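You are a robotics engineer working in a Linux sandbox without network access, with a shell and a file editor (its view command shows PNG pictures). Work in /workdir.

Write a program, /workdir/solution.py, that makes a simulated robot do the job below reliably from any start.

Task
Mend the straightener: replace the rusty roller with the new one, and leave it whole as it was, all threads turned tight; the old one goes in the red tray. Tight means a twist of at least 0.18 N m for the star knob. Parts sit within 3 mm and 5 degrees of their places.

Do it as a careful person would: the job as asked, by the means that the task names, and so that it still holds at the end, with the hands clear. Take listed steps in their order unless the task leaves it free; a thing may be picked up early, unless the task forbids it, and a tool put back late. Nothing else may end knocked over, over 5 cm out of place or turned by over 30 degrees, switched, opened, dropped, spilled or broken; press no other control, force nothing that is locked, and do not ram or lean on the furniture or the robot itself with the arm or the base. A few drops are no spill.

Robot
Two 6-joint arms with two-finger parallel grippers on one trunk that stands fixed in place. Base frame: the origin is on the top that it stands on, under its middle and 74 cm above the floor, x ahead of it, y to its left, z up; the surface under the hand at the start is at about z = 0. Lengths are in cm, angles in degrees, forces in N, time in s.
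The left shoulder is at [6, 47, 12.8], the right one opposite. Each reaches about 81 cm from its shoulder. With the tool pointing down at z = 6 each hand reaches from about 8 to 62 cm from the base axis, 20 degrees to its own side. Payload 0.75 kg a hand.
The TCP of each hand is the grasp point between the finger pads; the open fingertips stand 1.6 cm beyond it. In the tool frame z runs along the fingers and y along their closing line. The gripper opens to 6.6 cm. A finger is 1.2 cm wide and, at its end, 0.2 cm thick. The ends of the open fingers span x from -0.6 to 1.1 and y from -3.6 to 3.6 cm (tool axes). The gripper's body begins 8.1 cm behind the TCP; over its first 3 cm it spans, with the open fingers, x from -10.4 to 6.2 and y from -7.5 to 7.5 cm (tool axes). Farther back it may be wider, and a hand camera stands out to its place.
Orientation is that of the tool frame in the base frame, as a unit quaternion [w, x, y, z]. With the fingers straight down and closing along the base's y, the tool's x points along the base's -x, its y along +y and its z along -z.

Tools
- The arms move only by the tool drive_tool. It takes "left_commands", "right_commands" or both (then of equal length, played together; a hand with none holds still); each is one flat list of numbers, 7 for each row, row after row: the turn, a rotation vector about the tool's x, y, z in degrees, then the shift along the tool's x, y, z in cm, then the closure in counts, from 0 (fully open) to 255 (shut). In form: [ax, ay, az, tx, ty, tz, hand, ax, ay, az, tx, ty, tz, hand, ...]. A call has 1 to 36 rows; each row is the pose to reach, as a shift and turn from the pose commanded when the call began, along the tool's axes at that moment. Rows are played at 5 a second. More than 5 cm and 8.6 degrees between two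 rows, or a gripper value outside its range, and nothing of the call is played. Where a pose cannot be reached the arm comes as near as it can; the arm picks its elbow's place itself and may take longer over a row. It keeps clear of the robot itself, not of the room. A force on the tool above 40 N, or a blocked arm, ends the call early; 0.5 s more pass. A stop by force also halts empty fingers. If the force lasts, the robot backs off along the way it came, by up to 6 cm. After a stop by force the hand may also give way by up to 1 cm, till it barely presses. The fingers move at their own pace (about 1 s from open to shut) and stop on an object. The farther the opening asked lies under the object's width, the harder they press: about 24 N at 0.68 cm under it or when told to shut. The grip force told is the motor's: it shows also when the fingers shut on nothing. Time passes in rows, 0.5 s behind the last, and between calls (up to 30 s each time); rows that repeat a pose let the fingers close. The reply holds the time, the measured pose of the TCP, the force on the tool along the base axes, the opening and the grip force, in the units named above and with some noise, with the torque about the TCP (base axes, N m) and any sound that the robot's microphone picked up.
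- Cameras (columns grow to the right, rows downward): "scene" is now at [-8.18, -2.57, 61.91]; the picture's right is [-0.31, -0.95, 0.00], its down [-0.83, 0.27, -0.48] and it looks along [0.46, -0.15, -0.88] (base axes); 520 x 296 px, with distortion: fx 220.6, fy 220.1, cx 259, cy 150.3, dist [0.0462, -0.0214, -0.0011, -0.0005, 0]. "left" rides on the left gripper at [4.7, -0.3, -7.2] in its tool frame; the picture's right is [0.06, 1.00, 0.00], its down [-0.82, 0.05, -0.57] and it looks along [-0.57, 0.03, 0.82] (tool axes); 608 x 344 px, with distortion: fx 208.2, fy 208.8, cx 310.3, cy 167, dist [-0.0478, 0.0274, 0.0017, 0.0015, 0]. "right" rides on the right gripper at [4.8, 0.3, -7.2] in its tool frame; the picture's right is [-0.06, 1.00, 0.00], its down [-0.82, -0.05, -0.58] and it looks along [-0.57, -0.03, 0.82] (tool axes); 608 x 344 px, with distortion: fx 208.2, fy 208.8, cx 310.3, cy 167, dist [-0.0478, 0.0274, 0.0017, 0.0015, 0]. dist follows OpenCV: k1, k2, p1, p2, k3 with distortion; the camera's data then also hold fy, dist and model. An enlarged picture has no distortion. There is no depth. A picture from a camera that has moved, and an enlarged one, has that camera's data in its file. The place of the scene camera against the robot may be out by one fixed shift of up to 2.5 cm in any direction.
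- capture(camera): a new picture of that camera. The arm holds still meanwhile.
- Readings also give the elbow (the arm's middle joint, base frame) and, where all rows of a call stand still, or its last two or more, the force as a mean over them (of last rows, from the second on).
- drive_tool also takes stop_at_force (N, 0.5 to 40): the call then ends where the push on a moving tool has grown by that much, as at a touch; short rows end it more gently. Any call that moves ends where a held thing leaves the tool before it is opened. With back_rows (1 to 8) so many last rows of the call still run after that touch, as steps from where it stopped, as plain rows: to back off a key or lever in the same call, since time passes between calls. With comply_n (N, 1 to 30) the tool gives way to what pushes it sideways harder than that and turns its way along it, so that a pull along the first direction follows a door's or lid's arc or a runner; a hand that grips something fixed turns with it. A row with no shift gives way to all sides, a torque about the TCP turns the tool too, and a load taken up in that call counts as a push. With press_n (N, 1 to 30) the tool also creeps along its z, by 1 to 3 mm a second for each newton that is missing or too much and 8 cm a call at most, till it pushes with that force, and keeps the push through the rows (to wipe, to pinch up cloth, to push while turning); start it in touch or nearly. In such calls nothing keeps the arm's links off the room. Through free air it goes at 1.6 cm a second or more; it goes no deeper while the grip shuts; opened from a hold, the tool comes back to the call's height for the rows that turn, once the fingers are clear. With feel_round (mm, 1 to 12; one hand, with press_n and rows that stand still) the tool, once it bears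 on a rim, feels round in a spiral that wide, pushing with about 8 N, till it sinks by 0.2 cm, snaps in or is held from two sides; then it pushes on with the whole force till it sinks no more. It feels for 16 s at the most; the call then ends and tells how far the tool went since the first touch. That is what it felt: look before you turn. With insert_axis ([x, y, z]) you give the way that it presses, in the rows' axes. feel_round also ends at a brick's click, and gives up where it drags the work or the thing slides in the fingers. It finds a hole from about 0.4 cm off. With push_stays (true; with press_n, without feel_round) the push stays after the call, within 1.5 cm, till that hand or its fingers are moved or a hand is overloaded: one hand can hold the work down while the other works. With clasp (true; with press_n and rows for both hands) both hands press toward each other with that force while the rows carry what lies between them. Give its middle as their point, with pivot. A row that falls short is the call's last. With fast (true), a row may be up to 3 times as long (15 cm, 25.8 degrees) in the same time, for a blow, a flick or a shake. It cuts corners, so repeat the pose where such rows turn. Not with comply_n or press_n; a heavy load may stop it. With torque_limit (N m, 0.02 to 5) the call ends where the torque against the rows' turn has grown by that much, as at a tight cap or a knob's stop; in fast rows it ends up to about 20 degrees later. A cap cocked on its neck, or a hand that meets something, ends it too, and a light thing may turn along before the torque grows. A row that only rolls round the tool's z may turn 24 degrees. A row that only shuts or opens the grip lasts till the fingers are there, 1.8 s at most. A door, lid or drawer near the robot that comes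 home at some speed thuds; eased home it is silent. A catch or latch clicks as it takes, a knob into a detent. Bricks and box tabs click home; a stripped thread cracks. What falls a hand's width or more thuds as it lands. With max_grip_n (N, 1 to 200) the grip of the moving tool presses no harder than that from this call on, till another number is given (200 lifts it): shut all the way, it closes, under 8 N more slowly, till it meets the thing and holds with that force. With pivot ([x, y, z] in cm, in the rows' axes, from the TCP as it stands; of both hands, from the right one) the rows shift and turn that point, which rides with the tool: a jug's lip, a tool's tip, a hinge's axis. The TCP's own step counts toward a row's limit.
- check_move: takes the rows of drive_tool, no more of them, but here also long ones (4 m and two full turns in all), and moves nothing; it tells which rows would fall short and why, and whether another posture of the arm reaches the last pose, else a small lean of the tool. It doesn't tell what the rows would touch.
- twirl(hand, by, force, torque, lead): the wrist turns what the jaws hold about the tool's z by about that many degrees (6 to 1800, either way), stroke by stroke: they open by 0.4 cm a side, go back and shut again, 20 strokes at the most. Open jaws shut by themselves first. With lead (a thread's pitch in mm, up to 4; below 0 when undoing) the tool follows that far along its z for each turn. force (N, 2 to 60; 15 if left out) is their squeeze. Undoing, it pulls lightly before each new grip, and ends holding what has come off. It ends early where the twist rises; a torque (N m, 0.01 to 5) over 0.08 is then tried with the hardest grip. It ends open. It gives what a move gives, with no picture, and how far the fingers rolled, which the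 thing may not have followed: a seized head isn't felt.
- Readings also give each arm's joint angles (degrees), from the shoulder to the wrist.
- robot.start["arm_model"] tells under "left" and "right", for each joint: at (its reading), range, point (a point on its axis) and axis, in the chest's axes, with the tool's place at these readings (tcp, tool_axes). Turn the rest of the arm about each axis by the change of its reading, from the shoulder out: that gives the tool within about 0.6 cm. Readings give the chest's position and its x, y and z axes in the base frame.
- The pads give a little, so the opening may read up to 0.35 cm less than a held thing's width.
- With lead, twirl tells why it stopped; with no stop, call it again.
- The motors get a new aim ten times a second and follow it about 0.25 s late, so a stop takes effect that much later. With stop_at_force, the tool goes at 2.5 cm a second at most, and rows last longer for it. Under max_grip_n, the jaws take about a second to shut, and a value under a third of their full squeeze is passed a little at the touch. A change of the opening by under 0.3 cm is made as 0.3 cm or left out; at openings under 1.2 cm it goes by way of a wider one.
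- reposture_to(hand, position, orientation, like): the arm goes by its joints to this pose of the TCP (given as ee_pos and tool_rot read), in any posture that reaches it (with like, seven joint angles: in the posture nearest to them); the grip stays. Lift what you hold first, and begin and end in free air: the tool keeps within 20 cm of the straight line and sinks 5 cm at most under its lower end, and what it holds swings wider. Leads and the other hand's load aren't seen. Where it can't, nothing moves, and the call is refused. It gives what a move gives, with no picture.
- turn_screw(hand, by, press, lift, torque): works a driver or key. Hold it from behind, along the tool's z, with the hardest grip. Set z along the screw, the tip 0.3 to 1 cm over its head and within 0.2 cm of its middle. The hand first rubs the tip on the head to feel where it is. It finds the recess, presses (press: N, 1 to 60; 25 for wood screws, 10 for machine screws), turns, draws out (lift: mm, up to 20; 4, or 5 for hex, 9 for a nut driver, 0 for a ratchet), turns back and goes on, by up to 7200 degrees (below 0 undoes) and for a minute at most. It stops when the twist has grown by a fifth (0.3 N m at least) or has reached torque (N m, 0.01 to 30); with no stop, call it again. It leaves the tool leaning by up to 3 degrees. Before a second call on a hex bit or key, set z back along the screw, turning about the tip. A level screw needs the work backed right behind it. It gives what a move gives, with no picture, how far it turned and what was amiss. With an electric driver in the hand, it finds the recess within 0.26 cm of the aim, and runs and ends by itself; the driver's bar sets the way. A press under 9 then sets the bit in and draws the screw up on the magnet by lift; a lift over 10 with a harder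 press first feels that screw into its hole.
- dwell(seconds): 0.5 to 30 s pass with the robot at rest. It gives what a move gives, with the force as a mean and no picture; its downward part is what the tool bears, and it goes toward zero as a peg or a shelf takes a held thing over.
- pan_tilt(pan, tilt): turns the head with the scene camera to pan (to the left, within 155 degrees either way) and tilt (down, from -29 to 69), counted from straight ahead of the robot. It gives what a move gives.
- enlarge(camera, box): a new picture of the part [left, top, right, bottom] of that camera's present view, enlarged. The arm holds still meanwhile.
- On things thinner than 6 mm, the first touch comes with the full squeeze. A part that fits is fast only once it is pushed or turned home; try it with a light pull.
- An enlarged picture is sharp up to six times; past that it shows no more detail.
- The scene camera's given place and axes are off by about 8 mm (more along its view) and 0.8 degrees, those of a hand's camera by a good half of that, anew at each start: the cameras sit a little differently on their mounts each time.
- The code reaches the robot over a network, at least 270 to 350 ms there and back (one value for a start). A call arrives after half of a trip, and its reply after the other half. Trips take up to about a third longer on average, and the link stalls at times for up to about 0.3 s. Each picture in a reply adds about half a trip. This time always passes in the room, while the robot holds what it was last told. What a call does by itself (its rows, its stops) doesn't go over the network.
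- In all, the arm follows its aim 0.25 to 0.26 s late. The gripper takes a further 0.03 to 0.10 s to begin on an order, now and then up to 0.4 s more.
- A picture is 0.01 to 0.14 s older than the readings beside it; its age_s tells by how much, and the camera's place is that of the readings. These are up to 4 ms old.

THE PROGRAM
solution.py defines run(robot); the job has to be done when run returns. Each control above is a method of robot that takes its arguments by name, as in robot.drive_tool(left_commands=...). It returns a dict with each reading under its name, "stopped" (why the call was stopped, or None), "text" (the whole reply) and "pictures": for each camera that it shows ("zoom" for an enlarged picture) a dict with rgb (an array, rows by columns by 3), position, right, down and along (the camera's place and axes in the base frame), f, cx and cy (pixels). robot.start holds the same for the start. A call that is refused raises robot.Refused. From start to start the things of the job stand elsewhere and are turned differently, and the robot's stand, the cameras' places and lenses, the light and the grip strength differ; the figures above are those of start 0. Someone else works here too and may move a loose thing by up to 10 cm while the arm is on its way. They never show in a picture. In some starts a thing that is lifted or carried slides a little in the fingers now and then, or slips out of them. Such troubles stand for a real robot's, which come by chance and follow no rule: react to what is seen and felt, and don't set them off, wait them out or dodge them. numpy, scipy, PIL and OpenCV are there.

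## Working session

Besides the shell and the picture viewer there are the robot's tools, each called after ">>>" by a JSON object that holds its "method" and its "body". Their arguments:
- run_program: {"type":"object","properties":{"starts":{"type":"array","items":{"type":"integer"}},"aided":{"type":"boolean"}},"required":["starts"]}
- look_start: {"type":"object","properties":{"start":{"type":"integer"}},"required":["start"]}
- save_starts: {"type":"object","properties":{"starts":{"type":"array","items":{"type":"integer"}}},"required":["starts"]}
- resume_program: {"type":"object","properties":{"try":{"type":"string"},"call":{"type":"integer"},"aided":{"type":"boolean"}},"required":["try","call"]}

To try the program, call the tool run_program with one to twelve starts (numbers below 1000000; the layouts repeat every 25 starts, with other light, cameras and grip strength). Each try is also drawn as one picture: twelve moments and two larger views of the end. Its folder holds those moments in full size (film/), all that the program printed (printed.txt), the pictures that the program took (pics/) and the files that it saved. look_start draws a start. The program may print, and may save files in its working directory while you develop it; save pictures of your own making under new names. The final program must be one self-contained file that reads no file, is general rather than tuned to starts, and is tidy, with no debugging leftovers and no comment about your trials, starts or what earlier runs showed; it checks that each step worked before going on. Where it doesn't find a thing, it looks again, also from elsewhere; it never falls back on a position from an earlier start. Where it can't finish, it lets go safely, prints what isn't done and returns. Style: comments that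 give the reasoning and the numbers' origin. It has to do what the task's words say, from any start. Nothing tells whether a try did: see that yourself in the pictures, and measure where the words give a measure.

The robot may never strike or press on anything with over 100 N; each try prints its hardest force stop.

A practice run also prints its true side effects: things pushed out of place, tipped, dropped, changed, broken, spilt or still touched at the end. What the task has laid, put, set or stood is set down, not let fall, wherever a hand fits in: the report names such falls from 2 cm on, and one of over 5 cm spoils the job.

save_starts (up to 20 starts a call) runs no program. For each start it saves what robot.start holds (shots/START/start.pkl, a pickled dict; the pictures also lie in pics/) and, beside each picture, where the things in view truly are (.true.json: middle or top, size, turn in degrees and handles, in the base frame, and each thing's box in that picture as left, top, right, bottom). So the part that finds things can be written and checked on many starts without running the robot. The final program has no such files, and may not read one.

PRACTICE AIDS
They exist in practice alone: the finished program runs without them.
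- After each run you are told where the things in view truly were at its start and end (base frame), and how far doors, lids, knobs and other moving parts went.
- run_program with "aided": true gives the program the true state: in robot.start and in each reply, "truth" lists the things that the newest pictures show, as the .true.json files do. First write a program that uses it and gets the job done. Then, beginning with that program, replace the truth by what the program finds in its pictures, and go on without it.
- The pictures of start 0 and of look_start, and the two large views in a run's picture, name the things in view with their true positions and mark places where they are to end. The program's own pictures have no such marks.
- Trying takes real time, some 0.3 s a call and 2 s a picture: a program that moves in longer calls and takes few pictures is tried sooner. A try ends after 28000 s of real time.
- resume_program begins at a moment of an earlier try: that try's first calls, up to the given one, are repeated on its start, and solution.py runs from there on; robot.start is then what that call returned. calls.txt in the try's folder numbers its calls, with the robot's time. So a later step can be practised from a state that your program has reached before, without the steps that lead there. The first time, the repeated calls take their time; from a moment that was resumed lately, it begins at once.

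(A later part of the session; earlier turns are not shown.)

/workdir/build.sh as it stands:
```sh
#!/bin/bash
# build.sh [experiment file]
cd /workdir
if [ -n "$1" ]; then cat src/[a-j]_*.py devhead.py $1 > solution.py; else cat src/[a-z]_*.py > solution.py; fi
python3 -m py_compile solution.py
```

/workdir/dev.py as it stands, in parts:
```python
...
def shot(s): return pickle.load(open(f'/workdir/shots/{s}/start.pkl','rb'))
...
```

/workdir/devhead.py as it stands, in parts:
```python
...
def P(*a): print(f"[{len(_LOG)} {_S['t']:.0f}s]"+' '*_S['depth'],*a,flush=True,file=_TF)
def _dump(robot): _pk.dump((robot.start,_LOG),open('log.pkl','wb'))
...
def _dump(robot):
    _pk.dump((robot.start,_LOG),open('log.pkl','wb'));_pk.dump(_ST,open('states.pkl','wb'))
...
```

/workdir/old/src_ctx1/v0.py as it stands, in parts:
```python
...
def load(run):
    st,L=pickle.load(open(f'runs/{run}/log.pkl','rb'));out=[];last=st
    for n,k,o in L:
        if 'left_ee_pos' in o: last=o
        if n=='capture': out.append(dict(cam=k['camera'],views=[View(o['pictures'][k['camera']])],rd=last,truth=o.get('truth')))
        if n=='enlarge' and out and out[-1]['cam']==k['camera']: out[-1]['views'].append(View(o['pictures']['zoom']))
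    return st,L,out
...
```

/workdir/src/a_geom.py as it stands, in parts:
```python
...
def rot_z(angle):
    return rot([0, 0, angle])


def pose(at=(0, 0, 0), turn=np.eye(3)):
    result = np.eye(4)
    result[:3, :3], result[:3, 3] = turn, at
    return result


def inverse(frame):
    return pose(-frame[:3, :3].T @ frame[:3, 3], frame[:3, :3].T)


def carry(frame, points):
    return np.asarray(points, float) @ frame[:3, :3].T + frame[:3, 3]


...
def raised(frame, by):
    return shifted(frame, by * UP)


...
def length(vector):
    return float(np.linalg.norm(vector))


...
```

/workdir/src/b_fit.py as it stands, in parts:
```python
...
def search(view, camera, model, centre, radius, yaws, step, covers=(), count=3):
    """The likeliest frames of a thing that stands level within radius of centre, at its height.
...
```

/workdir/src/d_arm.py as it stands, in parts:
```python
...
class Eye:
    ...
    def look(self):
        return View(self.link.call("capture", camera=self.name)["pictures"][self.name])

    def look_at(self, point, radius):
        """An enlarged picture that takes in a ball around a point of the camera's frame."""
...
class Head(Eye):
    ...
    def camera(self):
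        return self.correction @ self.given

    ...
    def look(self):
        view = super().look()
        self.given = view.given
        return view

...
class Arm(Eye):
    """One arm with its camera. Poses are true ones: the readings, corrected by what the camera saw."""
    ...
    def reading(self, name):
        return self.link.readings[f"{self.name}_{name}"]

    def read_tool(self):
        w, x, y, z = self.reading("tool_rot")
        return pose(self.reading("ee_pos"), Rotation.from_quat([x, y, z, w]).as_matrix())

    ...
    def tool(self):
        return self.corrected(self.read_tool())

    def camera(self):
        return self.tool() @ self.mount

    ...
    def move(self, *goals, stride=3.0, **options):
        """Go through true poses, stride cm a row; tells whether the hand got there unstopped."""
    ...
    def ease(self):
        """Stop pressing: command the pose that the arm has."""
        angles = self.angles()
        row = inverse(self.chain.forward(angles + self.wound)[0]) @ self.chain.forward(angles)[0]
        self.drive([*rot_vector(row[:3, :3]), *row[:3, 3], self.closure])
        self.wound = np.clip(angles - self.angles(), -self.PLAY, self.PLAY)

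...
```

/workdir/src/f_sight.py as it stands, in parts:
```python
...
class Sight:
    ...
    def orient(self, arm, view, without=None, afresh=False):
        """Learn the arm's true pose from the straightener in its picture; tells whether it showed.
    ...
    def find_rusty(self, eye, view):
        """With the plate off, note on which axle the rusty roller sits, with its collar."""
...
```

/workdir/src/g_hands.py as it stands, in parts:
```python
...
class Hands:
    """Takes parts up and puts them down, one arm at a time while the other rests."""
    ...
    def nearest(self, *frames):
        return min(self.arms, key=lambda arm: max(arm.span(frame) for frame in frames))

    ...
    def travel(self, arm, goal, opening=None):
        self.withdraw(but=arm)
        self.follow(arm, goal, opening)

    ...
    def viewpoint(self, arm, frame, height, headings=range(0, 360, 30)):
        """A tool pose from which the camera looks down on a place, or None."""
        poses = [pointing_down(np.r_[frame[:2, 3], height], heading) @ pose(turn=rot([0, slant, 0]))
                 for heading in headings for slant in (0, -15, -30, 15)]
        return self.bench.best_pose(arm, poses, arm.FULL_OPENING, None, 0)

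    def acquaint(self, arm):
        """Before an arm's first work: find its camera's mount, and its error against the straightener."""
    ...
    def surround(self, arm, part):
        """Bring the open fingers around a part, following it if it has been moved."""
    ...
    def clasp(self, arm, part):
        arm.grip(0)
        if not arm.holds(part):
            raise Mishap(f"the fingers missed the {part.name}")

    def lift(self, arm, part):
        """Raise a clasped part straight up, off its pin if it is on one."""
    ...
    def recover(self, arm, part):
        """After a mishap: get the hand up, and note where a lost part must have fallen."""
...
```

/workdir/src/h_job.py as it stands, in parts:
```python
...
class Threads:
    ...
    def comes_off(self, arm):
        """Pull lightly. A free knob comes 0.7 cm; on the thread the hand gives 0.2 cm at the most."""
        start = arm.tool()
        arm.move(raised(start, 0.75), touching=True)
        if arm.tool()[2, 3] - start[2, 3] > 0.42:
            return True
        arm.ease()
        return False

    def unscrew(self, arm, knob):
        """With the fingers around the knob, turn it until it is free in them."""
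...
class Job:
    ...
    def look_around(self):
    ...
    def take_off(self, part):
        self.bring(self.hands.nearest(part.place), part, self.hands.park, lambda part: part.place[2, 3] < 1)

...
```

```bash
cd /workdir && for s in 57 58; do echo == $s; grep -v "^ \|Traceback" runs/014_start$s/trace.txt | awk '/comes_off/{f=1} f' | grep -v "settle\|roll " | cut -c1-210 | head -22; done; echo == 61;  grep -v "^ \|Traceback" runs/014_start61/trace.txt | awk '/first knob/{g=1} g&&/comes_off True/{f=1} f' | cut -c1-210 | head -20
```

```text
== 57
[54 110s] comes_off False [15.69  2.24  8.97] h71.9 lean[0.18 0.02] F[ 2.6 -7.5  4.9] M[ 0.19  0.09 -0.15] w3.33
[58 118s] clasp second star knob [15.68  2.12  8.99] h-227.8 lean[-0.07 -0.28] F[ 0.5 -5.6 -0.3] M[ 0.27 -0.03  0.09] w3.33
[60 123s]    touch True miss[-0.53 -0.25 -0.09  0.03 -0.19  0.34] [15.66  2.33  9.49] h71.7 lean[-0.12  0.23] F[-0.6 -0.8 -4.3] M[-0.06  0.04 -0.09] w3.33
[61 124s] comes_off False [15.61  2.42  9.47] h71.7 lean[-0.17  0.48] F[ 0.7 -0.8 -1.4] M[-0.08 -0.04 -0.1 ] w3.33
[68 135s] orient left True turn[-0.57  1.01  1.16] shift[-0.12 -0.03  0.06]
[69 135s] spot left second star knob False [15.67  2.28  6.8 ] r[ 0.   0.  -0.4] rel [ 1.9 12.5  6.8] r[0. 0. 0.] true [([22.6, 20.6, 1.1], 43.0, 180)]
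[70 145s] follow left miss[-0.02  0.04  0.19 -0.16 -0.01 -0.11] [15.84  2.28 17.11] h-78.0 lean[0.04 0.02] F[ 0.2  1.6 -3.2] M[-0.11  0.04 -0.1 ] w4.79
[71 145s] orient left True turn[-0.85  1.13  1.05] shift[ 0.07 -0.02  0.14]
[72 145s] spot left second star knob False [15.67  2.28  6.8 ] r[ 0.   0.  -0.4] rel [ 1.9 12.5  6.8] r[0. 0. 0.] true [([22.6, 20.6, 1.1], 43.0, 180)]
[73 152s] follow left miss[-0.32  0.23  0.06  0.02  0.02  0.09] [15.65  2.25 16.91] h7.1 lean[0.23 0.32] F[ 3.2 -8.3  1.5] M[ 0.07  0.09 -0.06] w4.79
[74 152s] orient left True turn[-1.    0.54  1.32] shift[-0.14  0.07  0.03]
[77 152s] spot left second star knob False [15.67  2.28  6.8 ] r[ 0.   0.  -0.4] rel [ 1.9 12.5  6.8] r[0. 0. 0.] true [([22.6, 20.6, 1.1], 43.0, 180)]
[78 164s] follow left miss[ 0.15  0.08 -0.24  0.1  -0.01  0.1 ] [15.57  2.29 16.9 ] h-162.6 lean[ 0.08 -0.15] F[ 2.1 -8.   0.2] M[0.1  0.04 0.08] w4.79
[79 164s] orient left True turn[-0.48  0.98  0.98] shift[-0.05 -0.08  0.09]
[81 164s] spot left second star knob False [15.67  2.28  6.8 ] r[ 0.   0.  -0.4] rel [ 1.9 12.5  6.8] r[0. 0. 0.] true [([22.6, 20.6, 1.1], 43.0, 180)]
[83 179s] follow left miss[ 0.31 -0.65 -0.51 -0.12 -0.11  0.23] [34.14 47.12 21.77] h0.5 lean[-0.65 -0.32] F[ 0.1  0.7 -4.6] M[-0.05 -0.07 -0.1 ] w4.79
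[90 180s] spot scene second star knob False [15.67  2.28  6.8 ] r[ 0.   0.  -0.4] rel [ 1.9 12.5  6.8] r[0. 0. 0.] true [([22.6, 20.6, 1.1], 43.0, 180)]
[91 180s] spot scene second star knob False [15.67  2.28  6.8 ] r[ 0.   0.  -0.4] rel [ 1.9 12.5  6.8] r[0. 0. 0.] true [([22.6, 20.6, 1.1], 43.0, 180)]
[95 192s] spot scene second star knob False [15.67  2.28  6.8 ] r[ 0.   0.  -0.4] rel [ 1.9 12.5  6.8] r[0. 0. 0.] true [([22.6, 20.6, 1.1], 43.0, 180)]
[97 192s] spot scene second star knob False [15.67  2.28  6.8 ] r[ 0.   0.  -0.4] rel [ 1.9 12.5  6.8] r[0. 0. 0.] true [([22.6, 20.6, 1.1], 43.0, 180)]
[104 202s] spot scene second star knob False [15.67  2.28  6.8 ] r[ 0.   0.  -0.4] rel [ 1.9 12.5  6.8] r[0. 0. 0.] true [([22.6, 20.6, 1.1], 43.0, 180)]
[105 202s] spot scene second star knob False [15.67  2.28  6.8 ] r[ 0.   0.  -0.4] rel [ 1.9 12.5  6.8] r[0. 0. 0.] true [([22.6, 20.6, 1.1], 43.0, 180)]
== 58
[59 118s] comes_off False [16.75  3.07  8.98] h73.1 lean[ 0.12 -0.28] F[ 0.1 -2.6  0.6] M[ 0.13 -0.07 -0.11] w3.28
[62 125s] clasp second star knob [16.63  3.1   8.87] h-226.0 lean[ 0.06 -0.15] F[-1.3  1.9  0.3] M[-0.13 -0.13  0.08] w3.32
[64 130s]    touch True miss[-0.69 -0.26 -0.56  0.03 -0.19  0.33] [16.78  3.3   9.36] h74.0 lean[-0.05  0.49] F[ 0.2 -1.1 -3.7] M[-0.1   0.01 -0.02] w3.28
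[65 131s] comes_off False [16.71  3.34  9.39] h74.5 lean[-0.23  0.52] F[ 0.5 -2.4 -0.3] M[-0.1  -0.05 -0.11] w3.28
[73 143s] orient left True turn[-1.85 -1.71  2.65] shift[-0.15  0.03 -0.24]
[74 143s] spot left second star knob False [16.75  3.16  6.8 ] r[0.   0.   0.17] rel [ 1.9 12.5  6.8] r[0. 0. 0.] true [([24.5, 11.6, 1.1], -154.0, 180)]
[75 153s] follow left miss[ 0.09 -0.23  0.22 -0.12  0.06 -0.26] [16.87  3.1  17.26] h-76.5 lean[-0.23 -0.09] F[-1.   6.9 -3.3] M[-0.05  0.04 -0.06] w4.72
[76 153s] orient left True turn[-2.25 -1.86  2.37] shift[ 0.04  0.03 -0.19]
[77 153s] spot left second star knob False [16.75  3.16  6.8 ] r[0.   0.   0.17] rel [ 1.9 12.5  6.8] r[0. 0. 0.] true [([24.5, 11.6, 1.1], -154.0, 180)]
[78 161s] follow left miss[ 0.    0.14 -0.26  0.01  0.06 -0.43] [16.75  3.1  17.43] h9.0 lean[ 0.14 -0.  ] F[-1.2  6.  -1.5] M[ 0.04  0.09 -0.07] w4.72
[79 161s] orient left True turn[-2.37 -2.39  2.31] shift[-0.11  0.1  -0.25]
[80 161s] spot left second star knob False [16.75  3.16  6.8 ] r[0.   0.   0.17] rel [ 1.9 12.5  6.8] r[0. 0. 0.] true [([24.5, 11.6, 1.1], -154.0, 180)]
[81 172s] follow left miss[ 0.32  0.07 -0.22 -0.06  0.2  -0.08] [16.81  2.96 17.08] h-161.0 lean[ 0.07 -0.32] F[ 1.6 -4.7  3. ] M[0.06 0.08 0.06] w4.72
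[82 172s] orient left True turn[-1.76 -1.88  2.22] shift[-0.02 -0.08 -0.2 ]
[84 172s] spot left second star knob False [16.75  3.16  6.8 ] r[0.   0.   0.17] rel [ 1.9 12.5  6.8] r[0. 0. 0.] true [([24.5, 11.6, 1.1], -154.0, 180)]
[85 183s] follow left miss[ 1.48 -0.92  0.27  0.27  0.07  0.49] [33.74 46.94 21.51] h-0.3 lean[-0.92 -1.48] F[ 4.6 -0.5  1.3] M[0.02 0.07 0.  ] w4.72
[89 184s] spot scene second star knob False [16.75  3.16  6.8 ] r[0.   0.   0.17] rel [ 1.9 12.5  6.8] r[0. 0. 0.] true [([24.5, 11.6, 1.1], -154.0, 180)]
[92 184s] spot scene second star knob False [16.75  3.16  6.8 ] r[0.   0.   0.17] rel [ 1.9 12.5  6.8] r[0. 0. 0.] true [([24.5, 11.6, 1.1], -154.0, 180)]
[96 195s] spot scene second star knob False [16.75  3.16  6.8 ] r[0.   0.   0.17] rel [ 1.9 12.5  6.8] r[0. 0. 0.] true [([24.5, 11.6, 1.1], -154.0, 180)]
[99 195s] spot scene second star knob False [16.75  3.16  6.8 ] r[0.   0.   0.17] rel [ 1.9 12.5  6.8] r[0. 0. 0.] true [([24.5, 11.6, 1.1], -154.0, 180)]
[104 206s] spot scene second star knob False [16.75  3.16  6.8 ] r[0.   0.   0.17] rel [ 1.9 12.5  6.8] r[0. 0. 0.] true [([24.5, 11.6, 1.1], -154.0, 180)]
[106 206s] spot scene second star knob False [16.75  3.16  6.8 ] r[0.   0.   0.17] rel [ 1.9 12.5  6.8] r[0. 0. 0.] true [([24.5, 11.6, 1.1], -154.0, 180)]
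== 61
[136 262s] comes_off True [ 15.1  -22.46   9.93] h-140.4 lean[-0.1  0. ] F[-1.6  0.1 -4.4] M[ 0.   -0.04 -0.06] w3.32
[138 264s] inspect first star knob True held [0.2  0.   2.18] axis[-0.42 -0.18] yaw14.8 rel [  1.79 -12.55   9.28] r[-0.17 -0.28 25.38] true [([15.8, -22.7, 10.3], -155.0, 0)]
[139 268s]  !! stopped in row 9 (right hand): the held thing left the tool; the commanded pose is now the measured one ['stopped in row 9 (right hand): the held thing left the tool; the commanded pose is now th
[142 272s] orient right True turn[0.7  0.36 0.27] shift[-0.46  0.52  0.51]
[143 272s] spot right first star knob False [ 23.88 -18.33   0.  ] r[ 0.   0.  -2.4] rel [10.43 -8.4   0.  ] r[ 0.    0.   -2.22] true [([15.8, -22.7, 10.3], -155.0, 0)]
[144 283s] follow right miss[ 0.25 -0.23  0.03  0.03  0.11  0.02] [ 23.85 -18.44  16.98] h58.0 lean[-0.23 -0.25] F[-1.  -1.9 -4.1] M[ 0.03 -0.06  0.07] w4.74
[145 283s] orient right True turn[1.71 0.14 0.23] shift[-0.64  0.64  0.36]
[145 283s] spot right first star knob False [ 23.88 -18.33   0.  ] r[ 0.   0.  -2.4] rel [10.43 -8.4   0.  ] r[ 0.    0.   -2.22] true [([15.8, -22.7, 10.3], -155.0, 0)]
[146 290s] follow right miss[ 0.51 -0.49  0.21  0.11  0.14  0.36] [ 23.77 -18.47  16.64] h-217.2 lean[-0.49 -0.51] F[-1.8 -2.4 -0.2] M[ 0.08 -0.01 -0.09] w4.74
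[147 290s] orient right True turn[ 0.76 -0.56  0.21] shift[-0.81  0.79  0.4 ]
[147 290s] spot right first star knob False [ 23.88 -18.33   0.  ] r[ 0.   0.  -2.4] rel [10.43 -8.4   0.  ] r[ 0.    0.   -2.22] true [([15.8, -22.7, 10.3], -155.0, 0)]
[148 301s] follow right miss[ 0.26  0.   -0.24  0.03  0.05  0.07] [ 23.86 -18.38  16.93] h-26.7 lean[ 0.   -0.26] F[-2.8 -5.5 -3.5] M[ 0.09 -0.05  0.07] w4.74
[149 301s] orient right False turn[1.71 0.14 0.23] shift[-0.64  0.64  0.36]
[151 301s] spot right first star knob False [ 23.88 -18.33   0.  ] r[ 0.   0.  -2.4] rel [10.43 -8.4   0.  ] r[ 0.    0.   -2.22] true [([15.8, -22.7, 10.3], -155.0, 0)]
[152 310s] follow right miss[-0.91 -0.57  0.11  0.16 -0.11  0.36] [ 33.83 -46.89  21.64] h-0.1 lean[-0.57  0.91] F[-5.3  1.5 -3.7] M[ 0.06 -0.04 -0.06] w4.74
[163 311s] spot scene first star knob False [ 23.88 -18.33   0.  ] r[ 0.   0.  -2.4] rel [10.43 -8.4   0.  ] r[ 0.    0.   -2.22] true [([15.8, -22.7, 10.3], -155.0, 0)]
[166 311s] spot scene first star knob False [ 23.88 -18.33   0.  ] r[ 0.   0.  -2.4] rel [10.43 -8.4   0.  ] r[ 0.    0.   -2.22] true [([15.8, -22.7, 10.3], -155.0, 0)]
[179 327s] spot scene first star knob False [ 23.88 -18.33   0.  ] r[ 0.   0.  -2.4] rel [10.43 -8.4   0.  ] r[ 0.    0.   -2.22] true [([15.8, -22.7, 10.3], -155.0, 0)]
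[182 327s] spot scene first star knob False [ 23.88 -18.33   0.  ] r[ 0.   0.  -2.4] rel [10.43 -8.4   0.  ] r[ 0.    0.   -2.22] true [([15.8, -22.7, 10.3], -155.0, 0)]
[191 344s] spot scene first star knob False [ 23.88 -18.33   0.  ] r[ 0.   0.  -2.4] rel [10.43 -8.4   0.  ] r[ 0.    0.   -2.22] true [([15.8, -22.7, 10.3], -155.0, 0)]
```

```bash
cd /workdir && cat runs/01[34]_start*/trace.txt runs/013_start*/printed.txt 2>/dev/null | grep -B1 "comes_off" | grep -v "^--" | paste - - | python3 -c "
import sys,re
import numpy as np
R=[]
for l in sys.stdin:
    m=re.search(r'miss\[([^\]]*)\].*?F\[([^\]]*)\].*comes_off (\w+)',l)
    if m: R.append((float(m[1].split()[5]),float(m[2].split()[2]),m[3]))
for k in('True','False'):
    a=np.array([r[:2] for r in R if r[2]==k]);print(k,len(a));print(np.sort(a[:,0]).round(2));print(np.sort(a[:,1]))
"
```

```text
True 45
[-0.27 -0.21 -0.2  -0.16 -0.15 -0.13 -0.13 -0.13 -0.13 -0.09 -0.09 -0.08
 -0.05 -0.05 -0.04 -0.03 -0.03 -0.02 -0.02 -0.01 -0.01  0.    0.01  0.03
  0.03  0.04  0.06  0.07  0.08  0.09  0.09  0.13  0.14  0.16  0.18  0.18
  0.18  0.19  0.2   0.21  0.22  0.26  0.27  0.29  0.3 ]
[-5.6 -5.4 -5.3 -5.1 -5.1 -4.9 -4.9 -4.9 -4.7 -4.6 -4.6 -4.6 -4.6 -4.5
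 -4.5 -4.5 -4.5 -4.5 -4.4 -4.4 -4.4 -4.4 -4.4 -4.4 -4.4 -4.4 -4.3 -4.2
 -4.2 -4.1 -4.1 -4.1 -4.1 -4.  -4.  -4.  -3.9 -3.9 -3.9 -3.8 -3.7 -3.4
 -3.2 -3.2 -3. ]
False 85
[0.33 0.34 0.39 0.45 0.49 0.52 0.52 0.52 0.53 0.53 0.53 0.53 0.54 0.54
 0.54 0.55 0.55 0.56 0.56 0.56 0.59 0.59 0.6  0.61 0.61 0.62 0.62 0.62
 0.63 0.63 0.66 0.66 0.66 0.67 0.67 0.67 0.67 0.68 0.68 0.68 0.69 0.69
 0.7  0.7  0.7  0.7  0.7  0.7  0.71 0.71 0.72 0.72 0.72 0.72 0.72 0.73
 0.73 0.73 0.73 0.73 0.73 0.73 0.73 0.73 0.73 0.73 0.74 0.74 0.74 0.74
 0.74 0.74 0.74 0.74 0.74 0.74 0.74 0.74 0.74 0.74 0.74 0.74 0.75 0.75
 0.75]
[-31.  -29.8 -29.4 -28.3 -27.9 -27.7 -27.4 -27.4 -27.4 -27.4 -27.3 -27.2
 -27.2 -27.2 -27.2 -25.9 -25.7 -25.3 -25.3 -25.2 -25.  -25.  -24.9 -24.9
 -24.8 -24.6 -24.2 -23.9 -23.3 -23.3 -23.3 -23.1 -22.8 -22.6 -22.6 -22.5
 -22.4 -22.4 -22.4 -22.3 -22.1 -22.  -21.9 -21.9 -21.8 -21.7 -21.6 -21.5
 -21.5 -21.3 -21.  -20.7 -20.7 -20.7 -20.4 -20.3 -19.8 -19.7 -19.6 -19.3
 -19.  -18.8 -18.7 -18.7 -18.4 -17.9 -17.7 -17.6 -17.2 -17.1 -17.1 -16.9
 -16.6 -16.4 -16.3 -15.4 -15.2 -14.6 -14.2 -14.2 -13.6 -10.1  -4.3  -3.7
  -3.5]
```

View /workdir/runs/014_start61/film.png

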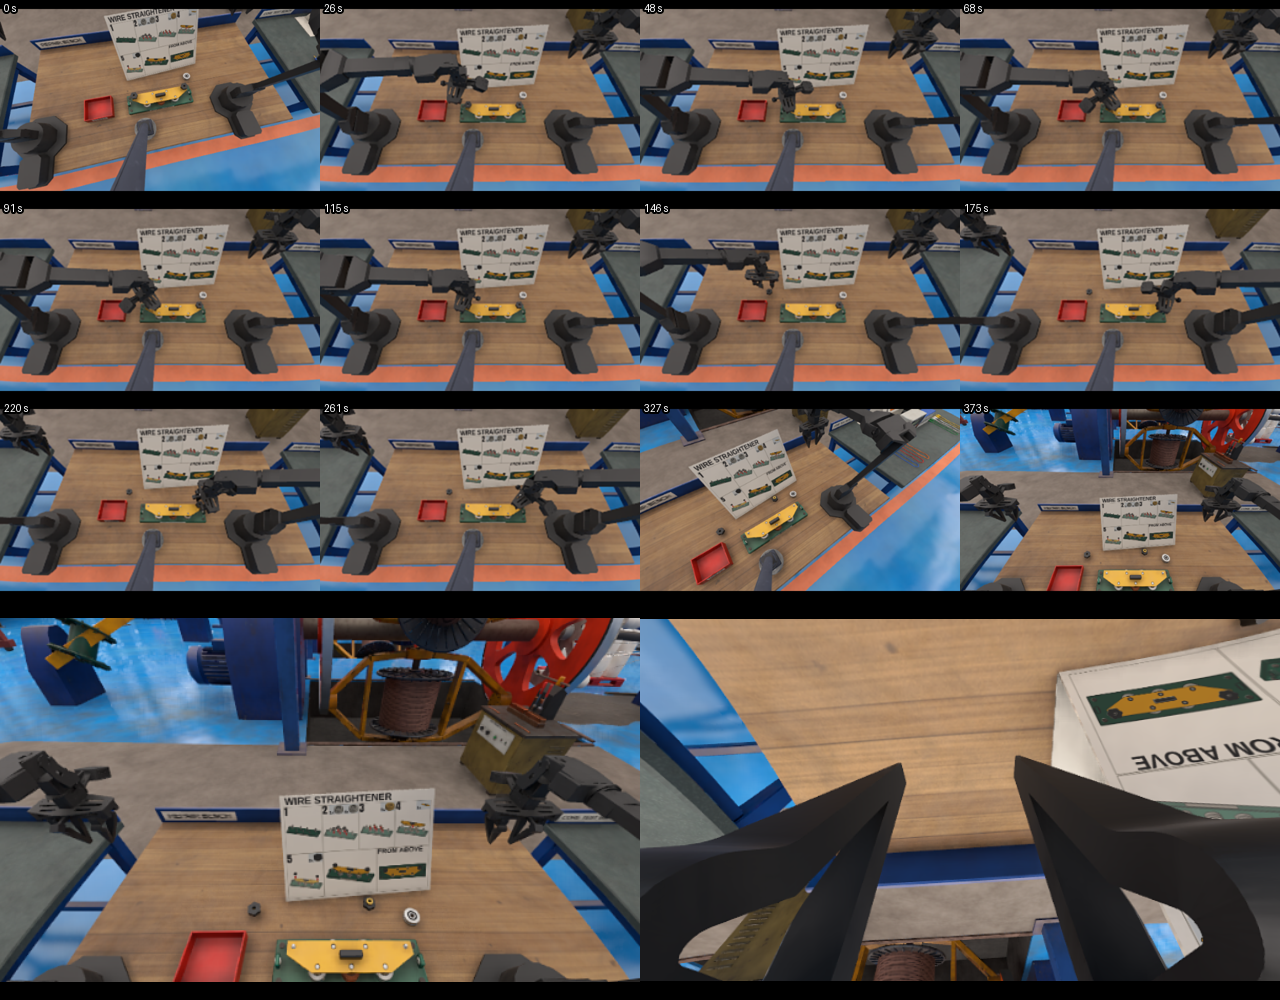

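```bash
cd /workdir && cat > tmp/ed.py <<'E'
def sub(f,a,b):
    f='/workdir/'+f;s=open(f).read();assert s.count(a)==1,(f,a,s.count(a));open(f,'w').write(s.replace(a,b))
E
python3 - <<'E'
exec(open('/workdir/tmp/ed.py').read())
sub('src/g_hands.py','''        """Pull lightly. A free knob comes 0.7 cm; on the thread the hand gives 0.2 cm at the most."""
        start = arm.tool()
        arm.move(raised(start, 0.75), touching=True)
        if arm.tool()[2, 3] - start[2, 3] > 0.42:
            return True
        arm.ease()
        return False
''','''        """Pull lightly. A free knob comes along for the 6 N or less of the arm's own friction;
        on its thread it holds against 15 to 30 N, and the hand gives 0.3 cm at the most."""
        start = arm.tool()
        for height in (0.75, 1.1, 1.4):
            arm.move(raised(start, height), touching=True)
            if arm.reading("contact_force")[2] < -11:
                break
            if arm.tool()[2, 3] - start[2, 3] > 0.5:
                return True
        arm.ease()
        return False
''')
E
cat > drop.py <<'E'

# dev only: let go of the load in the middle of a carry
_DROP={'arm':None}
_drive=Arm.drive
def _dropping(self,rows,**k):
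    d=_DROP.get('at')
    if d is not None and self.load and self.load.name==_DROP['part'] and _DROP.get('armed') and not k:
        R=np.array(rows,float).reshape(-1,7);T=self.read_tool()
        far=np.array([length((T[:3,:3]@r[3:6])[:2]) for r in R])
        if far.max()>d:
            i=int(np.argmax(far>d));R=R[:i+3];R[max(i-1,0):,6]=max(0,round(255*(1-(self.load.width+1.0)/6.6)));_DROP['at']=None
            P('DROP',self.load.name,'at',carry(T,R[i,3:6]));rows=R.ravel()
    return _drive(self,rows,**k)
Arm.drive=_dropping
_follow=Hands.follow
def _fol(self,arm,*a,**k):
    _DROP['armed']=True
    try: return _follow(self,arm,*a,**k)
    finally: _DROP['armed']=False
Hands.follow=_fol
def plan_drop(part,distance): _DROP.update(part=part.name,at=distance)
def seed_of(robot): return int(robot.start['pictures']['scene']['rgb'].astype(np.int64).sum()%100000)
E
cat drop.py - > e2.py <<'E'

def run(robot):
    job=Job(robot);b,h=job.bench,job.hands;rng=np.random.default_rng(seed_of(robot));out=[]
    def drop(part,put,arm=None):
        arm=arm or h.nearest(part.place);h.acquaint(arm);h.surround(arm,part)
        if part in b.knobs: job.threads.unscrew(arm,part)
        else: h.clasp(arm,part)
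        h.lift(arm,part);d=rng.uniform(2,7);plan_drop(part,d)
        try: put(arm);P('no drop');return
        except Mishap: h.recover(arm,part)
        guess=part.place;k0=len(_LOG)
        arm.look();h.travel(arm,arm.rest);hd=job.sight.head;hd.look();hd.look_at(carry(inverse(hd.camera()),guess[:3,3]),18)
        my=-10 if abs(M0+10)<2 else -5
        D=b.straightener@pose((-14,-my,0))
        name={'collar':'brass collar'}.get(part.name,'star knob' if 'knob' in part.name else part.name)
        hd.look()
        c=[t for t in _S['truth'] if t['name']==name and abs(t['yaw']+90)+t['tilt']>0.5 and not any(length(np.subtract(t['centre'],o))<.5 for o in done)]
        if not c: P('RESULT',part.name,'unseen');print(part.name,'unseen');out.append((part.name,None));return
        t=min(c,key=lambda t:length(carry(D,t['centre'])[:2]-guess[:2,3]));done.append(t['centre'])
        c=carry(D,t['centre']);part.place=pose((c[0],c[1],max(0,c[2]-1.2)),rot_z(t['yaw']+90))
        P('RESULT',part.name,round(d,1),t['centre'],t['yaw'],t['tilt'],'from',guess[:2,3]);print(part.name,round(d,1),t['centre'],t['yaw'],t['tilt'],'rolled',round(length(c[:2]-guess[:2,3])))
        arm=h.nearest(part.place)
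        for height in ((17,) if part is b.plate else (17,9+part.place[2,3])):
            g=h.viewpoint(arm,part.place,height)
            if g is None: continue
            h.travel(arm,g,5.4);v=arm.look();job.sight.orient(arm,v,part);k=len(_LOG)
            if part is not b.plate: arm.look_at(carry(inverse(arm.camera()),c),3)
            out.append((part.name,t,k0,k,arm.name,arm.camera(),arm.mount,D,guess))
        return t
    try:
        done=[];job.look_around();M0=[t for t in _S['truth'] if t['name']=='bridge plate'][0]['centre'][1] if any(t['name']=='bridge plate' for t in _S['truth']) else b.straightener[1,3]
        drop(b.knobs[1],h.park);drop(b.knobs[0],h.park);t=drop(b.plate,h.park)
        if t and t['centre'][2]>4.5 and t['tilt']<25: job.take_off(b.plate)
        job.find_rusty();drop(b.collar,h.park);drop(b.rusty,h.put_in_tray,job.arms[1]);drop(b.spare,h.put_on)
    except Exception as e:
        P(_tb.format_exc());print('FAILED',repr(e))
    _dump(robot);_pk.dump(out,open('drops.pkl','wb'))
E
./build.sh e2.py; python3 - <<'E'
exec(open('/workdir/dev.py').read())
s=shot(0);print(s['arm_model']['right']['range'],s['arm_model']['left']['range'])
print(json.load(open('/workdir/shots/0/pics/000_scene.true.json'))['things'][5])
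E
```

```text
[[-175.0, 175.0], [-104.0, 70.0], [0.0, 0.0], [2.0, 178.0], [-175.0, 175.0], [-105.0, 126.0], [-175.0, 175.0]] [[-175.0, 175.0], [-104.0, 70.0], [0.0, 0.0], [2.0, 178.0], [-175.0, 175.0], [-105.0, 126.0], [-175.0, 175.0]]
{'name': 'star knob', 'centre': [15.9, -22.5, 7.1], 'size': [3.5, 3.5, 2.1], 'yaw': -90.0, 'tilt': 0, 'foot_top_z': [6.1, 8.2], 'box': [291, 147, 304, 161]}Traceback (most recent call last):
  File "<stdin>", line 2, in <module>
  File "<string>", line 2, in sub
AssertionError: ('/workdir/src/g_hands.py', '        """Pull lightly. A free knob comes 0.7 cm; on the thread the hand gives 0.2 cm at the most."""\n        start = arm.tool()\n        arm.move(raised(start, 0.75), touching=True)\n        if arm.tool()[2, 3] - start[2, 3] > 0.42:\n            return True\n        arm.ease()\n        return False\n', 0)
```

```bash
cd /workdir && grep -n "def comes_off" -A10 src/*.py | head -14; grep -n "^class " src/g_hands.py src/h_job.py
```

```text
src/h_job.py:38:    def comes_off(self, arm):
src/h_job.py-39-        """Pull lightly. A free knob comes 0.7 cm; on the thread the hand gives 0.2 cm at the most."""
src/h_job.py-40-        start = arm.tool()
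src/h_job.py-41-        arm.move(raised(start, 0.75), touching=True)
src/h_job.py-42-        if arm.tool()[2, 3] - start[2, 3] > 0.42:
src/h_job.py-43-            return True
src/h_job.py-44-        arm.ease()
src/h_job.py-45-        return False
src/h_job.py-46-
src/h_job.py-47-    def unscrew(self, arm, knob):
src/h_job.py-48-        """With the fingers around the knob, turn it until it is free in them."""
src/g_hands.py:3:class Hands:
src/h_job.py:3:class Threads:
src/h_job.py:110:class Job:
```

```bash
cd /workdir && python3 - <<'E'
exec(open('/workdir/tmp/ed.py').read())
sub('src/h_job.py','''        """Pull lightly. A free knob comes 0.7 cm; on the thread the hand gives 0.2 cm at the most."""
        start = arm.tool()
        arm.move(raised(start, 0.75), touching=True)
        if arm.tool()[2, 3] - start[2, 3] > 0.42:
            return True
        arm.ease()
        return False
''','''        """Pull lightly. A free knob comes along for the 6 N or less of the arm's own friction;
        on its thread it holds against 15 to 30 N, and the hand gives 0.3 cm at the most."""
        start = arm.tool()
        for height in (0.75, 1.1, 1.4):
            arm.move(raised(start, height), touching=True)
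            if arm.reading("contact_force")[2] < -11:
                break
            if arm.tool()[2, 3] - start[2, 3] > 0.5:
                return True
        arm.ease()
        return False
''')
E
./build.sh e2.py
```

```text
(no output)
```

>>> {"method": "run_program", "body": {"starts": [62,63,64,65,66,67,68,69], "aided": true}}

```text
start 62: the program ran to its end; ended at 582 s after 282 calls; force stops 0; side effects: none; picture: runs/015_start62/film.png
truly, at the start (base frame, cm): roller middle [12.1, 2.2, 3.4], turned -90.0 degrees; new roller middle [22.7, -5.8, 1.0], turned -111.0 degrees; roller middle [12.1, -12.2, 3.4], turned -90.0 degrees; bridge plate middle [14.1, -5.0, 6.8], turned -90.0 degrees; star knob middle [15.9, 7.5, 7.1], turned -90.0 degrees; star knob middle [15.9, -17.5, 7.1], turned -90.0 degrees; rusty roller middle [12.1, -5.0, 3.4], turned -90.0 degrees; red tray top [15.0, 26.0, 0.4], turned -90.0 degrees; leaflet middle [41.6, -8.1, 13.3], turned -100.0 degrees; red tray middle [15.0, 26.0, 1.8], turned -90.0 degrees
truly, at the end (base frame, cm): roller middle [12.1, 2.2, 3.4], turned -89.0 degrees; brass collar middle [12.1, 2.2, 4.9], turned -89.0 degrees; roller middle [15.9, -1.4, 3.4], turned -90.0 degrees; brass collar middle [15.9, -1.4, 4.9], turned -90.0 degrees; new roller middle [20.5, -6.1, 2.0], turned -139.0 degrees; brass collar middle [5.7, -1.1, 1.0], turned 167.0 degrees; roller middle [15.9, -8.6, 3.4], turned -90.0 degrees; brass collar middle [15.9, -8.6, 4.9], turned -90.0 degrees; roller middle [12.1, -12.2, 3.4], turned -90.0 degrees; brass collar middle [12.1, -12.2, 4.9], turned -90.0 degrees; bridge plate middle [2.2, -22.3, 1.3], turned -64.0 degrees; star knob middle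 [26.5, 12.8, 1.1], turned 171.0 degrees; star knob middle [23.1, -20.5, 1.1], turned 77.0 degrees; rusty roller middle [12.1, -5.0, 3.4], turned -81.0 degrees; red tray top [15.0, 26.0, 0.4], turned -90.0 degrees; leaflet middle [41.6, -8.1, 13.3], turned -100.0 degrees
second star knob 4.4 [26.5, 12.8, 1.1] 171.0 180 rolled 9
first star knob 5.1 [23.1, -20.5, 1.1] 77.0 180 rolled 2
bridge plate 6.2 [12.6, -5.7, 7.5] -89.0 12 rolled 12
collar 2.5 [12.1, -5.0, 4.9] -43.0 0 rolled 8
rusty roller 2.3 [12.1, -5.0, 3.4] -81.0 0 rolled 8
new roller 5.5 [20.5, -6.1, 2.0] -139.0 41 rolled 4

start 63: the program ran to its end; ended at 45 s after 16 calls; force stops 0; side effects: none; picture: runs/015_start63/film.png
truly, at the start (base frame, cm): roller middle [12.1, 2.2, 3.4], turned -90.0 degrees; new roller middle [1.0, -14.9, 1.0], turned 154.0 degrees; roller middle [12.1, -12.2, 3.4], turned -90.0 degrees; bridge plate middle [14.1, -5.0, 6.8], turned -90.0 degrees; star knob middle [15.9, 7.5, 7.1], turned -90.0 degrees; star knob middle [15.9, -17.5, 7.1], turned -90.0 degrees; rusty roller middle [12.1, -5.0, 3.4], turned -90.0 degrees; red tray top [15.0, 26.0, 0.4], turned -90.0 degrees; leaflet middle [39.2, -4.8, 13.3], turned -93.0 degrees; red tray middle [15.0, 26.0, 1.8], turned -90.0 degrees
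truly, at the end (base frame, cm): roller middle [12.1, 2.2, 3.4], turned -90.0 degrees; roller middle [15.9, -1.4, 3.4], turned -90.0 degrees; new roller middle [1.0, -14.9, 1.0], turned 154.0 degrees; roller middle [15.9, -8.6, 3.4], turned -90.0 degrees; roller middle [12.1, -12.2, 3.4], turned -90.0 degrees; bridge plate middle [14.1, -5.0, 6.8], turned -90.0 degrees; star knob middle [15.9, 7.5, 7.1], turned -90.0 degrees; star knob middle [15.9, -17.5, 7.1], turned -90.0 degrees; rusty roller middle [12.1, -5.0, 3.4], turned -90.0 degrees; red tray top [15.0, 26.0, 0.4], turned -90.0 degrees; red tray middle [15.0, 26.0, 1.8], turned -90.0 degrees; leaflet middle [39.2, -4.8, 13.3], turned -93.0 degrees
FAILED Trouble("the left hand's camera does not make out the straightener")

start 64: the program ran to its end; ended at 516 s after 260 calls; force stops 0; side effects: none; picture: runs/015_start64/film.png
truly, at the start (base frame, cm): roller middle [12.1, -2.8, 3.4], turned -90.0 degrees; new roller middle [-1.3, -13.8, 1.0], turned 25.0 degrees; roller middle [12.1, -17.2, 3.4], turned -90.0 degrees; bridge plate middle [14.1, -10.0, 6.8], turned -90.0 degrees; star knob middle [15.9, 2.5, 7.1], turned -90.0 degrees; star knob middle [15.9, -22.5, 7.1], turned -90.0 degrees; rusty roller middle [12.1, -10.0, 3.4], turned -90.0 degrees; red tray top [15.0, 21.0, 0.4], turned -90.0 degrees; leaflet middle [44.0, -7.7, 13.3], turned -96.0 degrees
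truly, at the end (base frame, cm): roller middle [12.1, -2.8, 3.4], turned -90.0 degrees; brass collar middle [12.1, -2.8, 4.9], turned -90.0 degrees; roller middle [15.9, -6.4, 3.4], turned -90.0 degrees; brass collar middle [15.9, -6.4, 4.9], turned -90.0 degrees; new roller middle [-0.3, -14.2, 1.0], turned 10.0 degrees; brass collar middle [9.6, -14.3, 2.5], turned 163.0 degrees; roller middle [15.9, -13.6, 3.4], turned -90.0 degrees; brass collar middle [15.9, -13.6, 4.9], turned -90.0 degrees; roller middle [12.1, -17.2, 3.4], turned -89.0 degrees; brass collar middle [12.1, -17.2, 4.9], turned -90.0 degrees; bridge plate middle [24.3, -13.9, 1.3], turned -90.0 degrees; star knob middle [23.9, 3.7, 1.1], turned -33.0 degrees; star knob middle [26.1, -26.4, 1.7], turned -157.0 degrees; rusty roller middle [12.0, -9.8, 6.5], turned -91.0 degrees; red tray top [15.0, 21.0, 0.4], turned -90.0 degrees; red tray middle [15.0, 21.0, 1.8], turned -90.0 degrees
first star knob 2.7 [15.9, -22.5, 7.8] -155.0 0 rolled 7
bridge plate 2.5 [14.0, -10.0, 6.7] -90.0 1 rolled 8
collar 2.3 [9.6, -14.3, 2.5] 163.0 0 rolled 3
rusty roller 2.2 [12.0, -9.8, 6.5] -91.0 15 rolled 6
new roller 2.0 [-0.3, -14.2, 1.0] 10.0 0 rolled 3

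start 65: the program ran to its end; ended at 511 s after 264 calls; force stops 0; side effects: none; picture: runs/015_start65/film.png
truly, at the start (base frame, cm): roller middle [12.1, -2.8, 3.4], turned -90.0 degrees; new roller middle [23.4, -24.3, 1.0], turned 174.0 degrees; roller middle [12.1, -17.2, 3.4], turned -90.0 degrees; bridge plate middle [14.1, -10.0, 6.8], turned -90.0 degrees; star knob middle [15.9, 2.5, 7.1], turned -90.0 degrees; star knob middle [15.9, -22.5, 7.1], turned -90.0 degrees; rusty roller middle [12.1, -10.0, 3.4], turned -90.0 degrees; red tray top [15.0, 21.0, 0.4], turned -90.0 degrees; leaflet middle [41.3, 1.2, 13.3], turned -101.0 degrees
truly, at the end (base frame, cm): 
second star knob 4.7 [29.1, 0.1, 1.3] 107.0 44 rolled 8
first star knob 3.2 [16.0, -22.6, 10.2] -158.0 1 rolled 4
bridge plate 2.7 [14.1, -10.0, 6.7] -90.0 1 rolled 4
collar unseen
rusty roller unseen
new roller 2.9 [23.4, -24.3, 1.0] 174.0 0 rolled 5

start 66: the program ran to its end; ended at 363 s after 174 calls; force stops 0; side effects: none; picture: runs/015_start66/film.png
truly, at the start (base frame, cm): roller middle [12.1, -2.8, 3.4], turned -90.0 degrees; new roller middle [1.8, -12.2, 1.0], turned 80.0 degrees; roller middle [12.1, -17.2, 3.4], turned -90.0 degrees; bridge plate middle [14.1, -10.0, 6.8], turned -90.0 degrees; star knob middle [15.9, 2.5, 7.1], turned -90.0 degrees; star knob middle [15.9, -22.5, 7.1], turned -90.0 degrees; rusty roller middle [12.1, -10.0, 3.4], turned -90.0 degrees; red tray top [15.0, 21.0, 0.4], turned -90.0 degrees; leaflet middle [37.2, -2.9, 13.3], turned -92.0 degrees; red tray middle [15.0, 21.0, 1.8], turned -90.0 degrees
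truly, at the end (base frame, cm): 
second star knob 6.8 [15.9, 2.5, 10.3] -154.0 2 rolled 7
first star knob unseen
bridge plate unseen
FAILED Trouble('no roller looks rusty')

start 67: the program ran to its end; ended at 352 s after 157 calls; force stops 0; side effects: none; picture: runs/015_start67/film.png
truly, at the start (base frame, cm): roller middle [12.1, -2.8, 3.4], turned -90.0 degrees; new roller middle [21.6, -28.4, 1.0], turned -57.0 degrees; roller middle [12.1, -17.2, 3.4], turned -90.0 degrees; bridge plate middle [14.1, -10.0, 6.8], turned -90.0 degrees; star knob middle [15.9, 2.5, 7.1], turned -90.0 degrees; star knob middle [15.9, -22.5, 7.1], turned -90.0 degrees; rusty roller middle [12.1, -10.0, 3.4], turned -90.0 degrees; red tray top [15.0, 21.0, 0.4], turned -90.0 degrees; leaflet middle [35.4, -1.4, 13.3], turned -90.0 degrees; red tray middle [15.0, 21.0, 1.8], turned -90.0 degrees
truly, at the end (base frame, cm): 
second star knob 3.7 [15.9, 2.8, 9.7] -155.0 1 rolled 4
first star knob unseen
bridge plate unseen
FAILED Trouble('no roller looks rusty')

start 68: the program ran to its end; ended at 336 s after 164 calls; force stops 0; side effects: none; picture: runs/015_start68/film.png
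truly, at the start (base frame, cm): roller middle [12.1, -2.8, 3.4], turned -90.0 degrees; new roller middle [25.3, -19.1, 1.0], turned -164.0 degrees; roller middle [12.1, -17.2, 3.4], turned -90.0 degrees; bridge plate middle [14.1, -10.0, 6.8], turned -90.0 degrees; star knob middle [15.9, 2.5, 7.1], turned -90.0 degrees; star knob middle [15.9, -22.5, 7.1], turned -90.0 degrees; rusty roller middle [12.1, -10.0, 3.4], turned -90.0 degrees; red tray top [15.0, 21.0, 0.4], turned -90.0 degrees; leaflet middle [43.2, -18.4, 13.3], turned -81.0 degrees; red tray middle [15.0, 21.0, 1.8], turned -90.0 degrees
truly, at the end (base frame, cm): 
second star knob 5.1 [15.9, 2.7, 9.9] -156.0 1 rolled 5
first star knob unseen
bridge plate unseen
FAILED Trouble('no roller looks rusty')

start 69: the program ran to its end; ended at 592 s after 289 calls; force stops 0; side effects: none; picture: runs/015_start69/film.png
truly, at the start (base frame, cm): roller middle [12.1, -2.8, 3.4], turned -90.0 degrees; new roller middle [1.3, -24.2, 1.0], turned 125.0 degrees; roller middle [12.1, -17.2, 3.4], turned -90.0 degrees; bridge plate middle [14.1, -10.0, 6.8], turned -90.0 degrees; star knob middle [15.9, 2.5, 7.1], turned -90.0 degrees; star knob middle [15.9, -22.5, 7.1], turned -90.0 degrees; rusty roller middle [12.1, -10.0, 3.4], turned -90.0 degrees; red tray top [15.0, 21.0, 0.4], turned -90.0 degrees; leaflet middle [38.8, -5.3, 13.3], turned -96.0 degrees; red tray middle [15.0, 21.0, 1.8], turned -90.0 degrees
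truly, at the end (base frame, cm): roller middle [12.1, -2.8, 3.4], turned -90.0 degrees; brass collar middle [12.1, -2.8, 4.9], turned -90.0 degrees; roller middle [15.9, -6.4, 3.4], turned -90.0 degrees; brass collar middle [15.9, -6.4, 4.9], turned -90.0 degrees; new roller middle [1.8, -23.5, 1.0], turned 121.0 degrees; brass collar middle [7.3, -15.3, 1.0], turned 86.0 degrees; roller middle [15.9, -13.6, 3.4], turned -90.0 degrees; brass collar middle [15.9, -13.6, 4.9], turned -90.0 degrees; roller middle [12.1, -17.2, 3.4], turned -90.0 degrees; brass collar middle [12.1, -17.2, 4.9], turned -90.0 degrees; bridge plate middle [25.7, -41.9, 1.3], turned -89.0 degrees; star knob middle [23.9, 3.6, 1.1], turned -32.0 degrees; star knob middle [21.2, -28.0, 1.1], turned -58.0 degrees; rusty roller middle [7.1, -4.8, 2.0], turned 121.0 degrees; red tray top [15.0, 21.0, 0.4], turned -90.0 degrees; red tray middle [15.0, 21.0, 1.8], turned -90.0 degrees
first star knob 4.1 [21.2, -28.0, 1.1] -58.0 180 rolled 3
bridge plate 6.0 [14.0, -10.0, 6.7] -90.0 1 rolled 11
collar 2.9 [7.3, -15.3, 1.0] 86.0 90 rolled 5
rusty roller 5.0 [7.1, -4.8, 2.0] 121.0 90 rolled 10
new roller 3.8 [1.8, -23.5, 1.0] 121.0 0 rolled 8
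```

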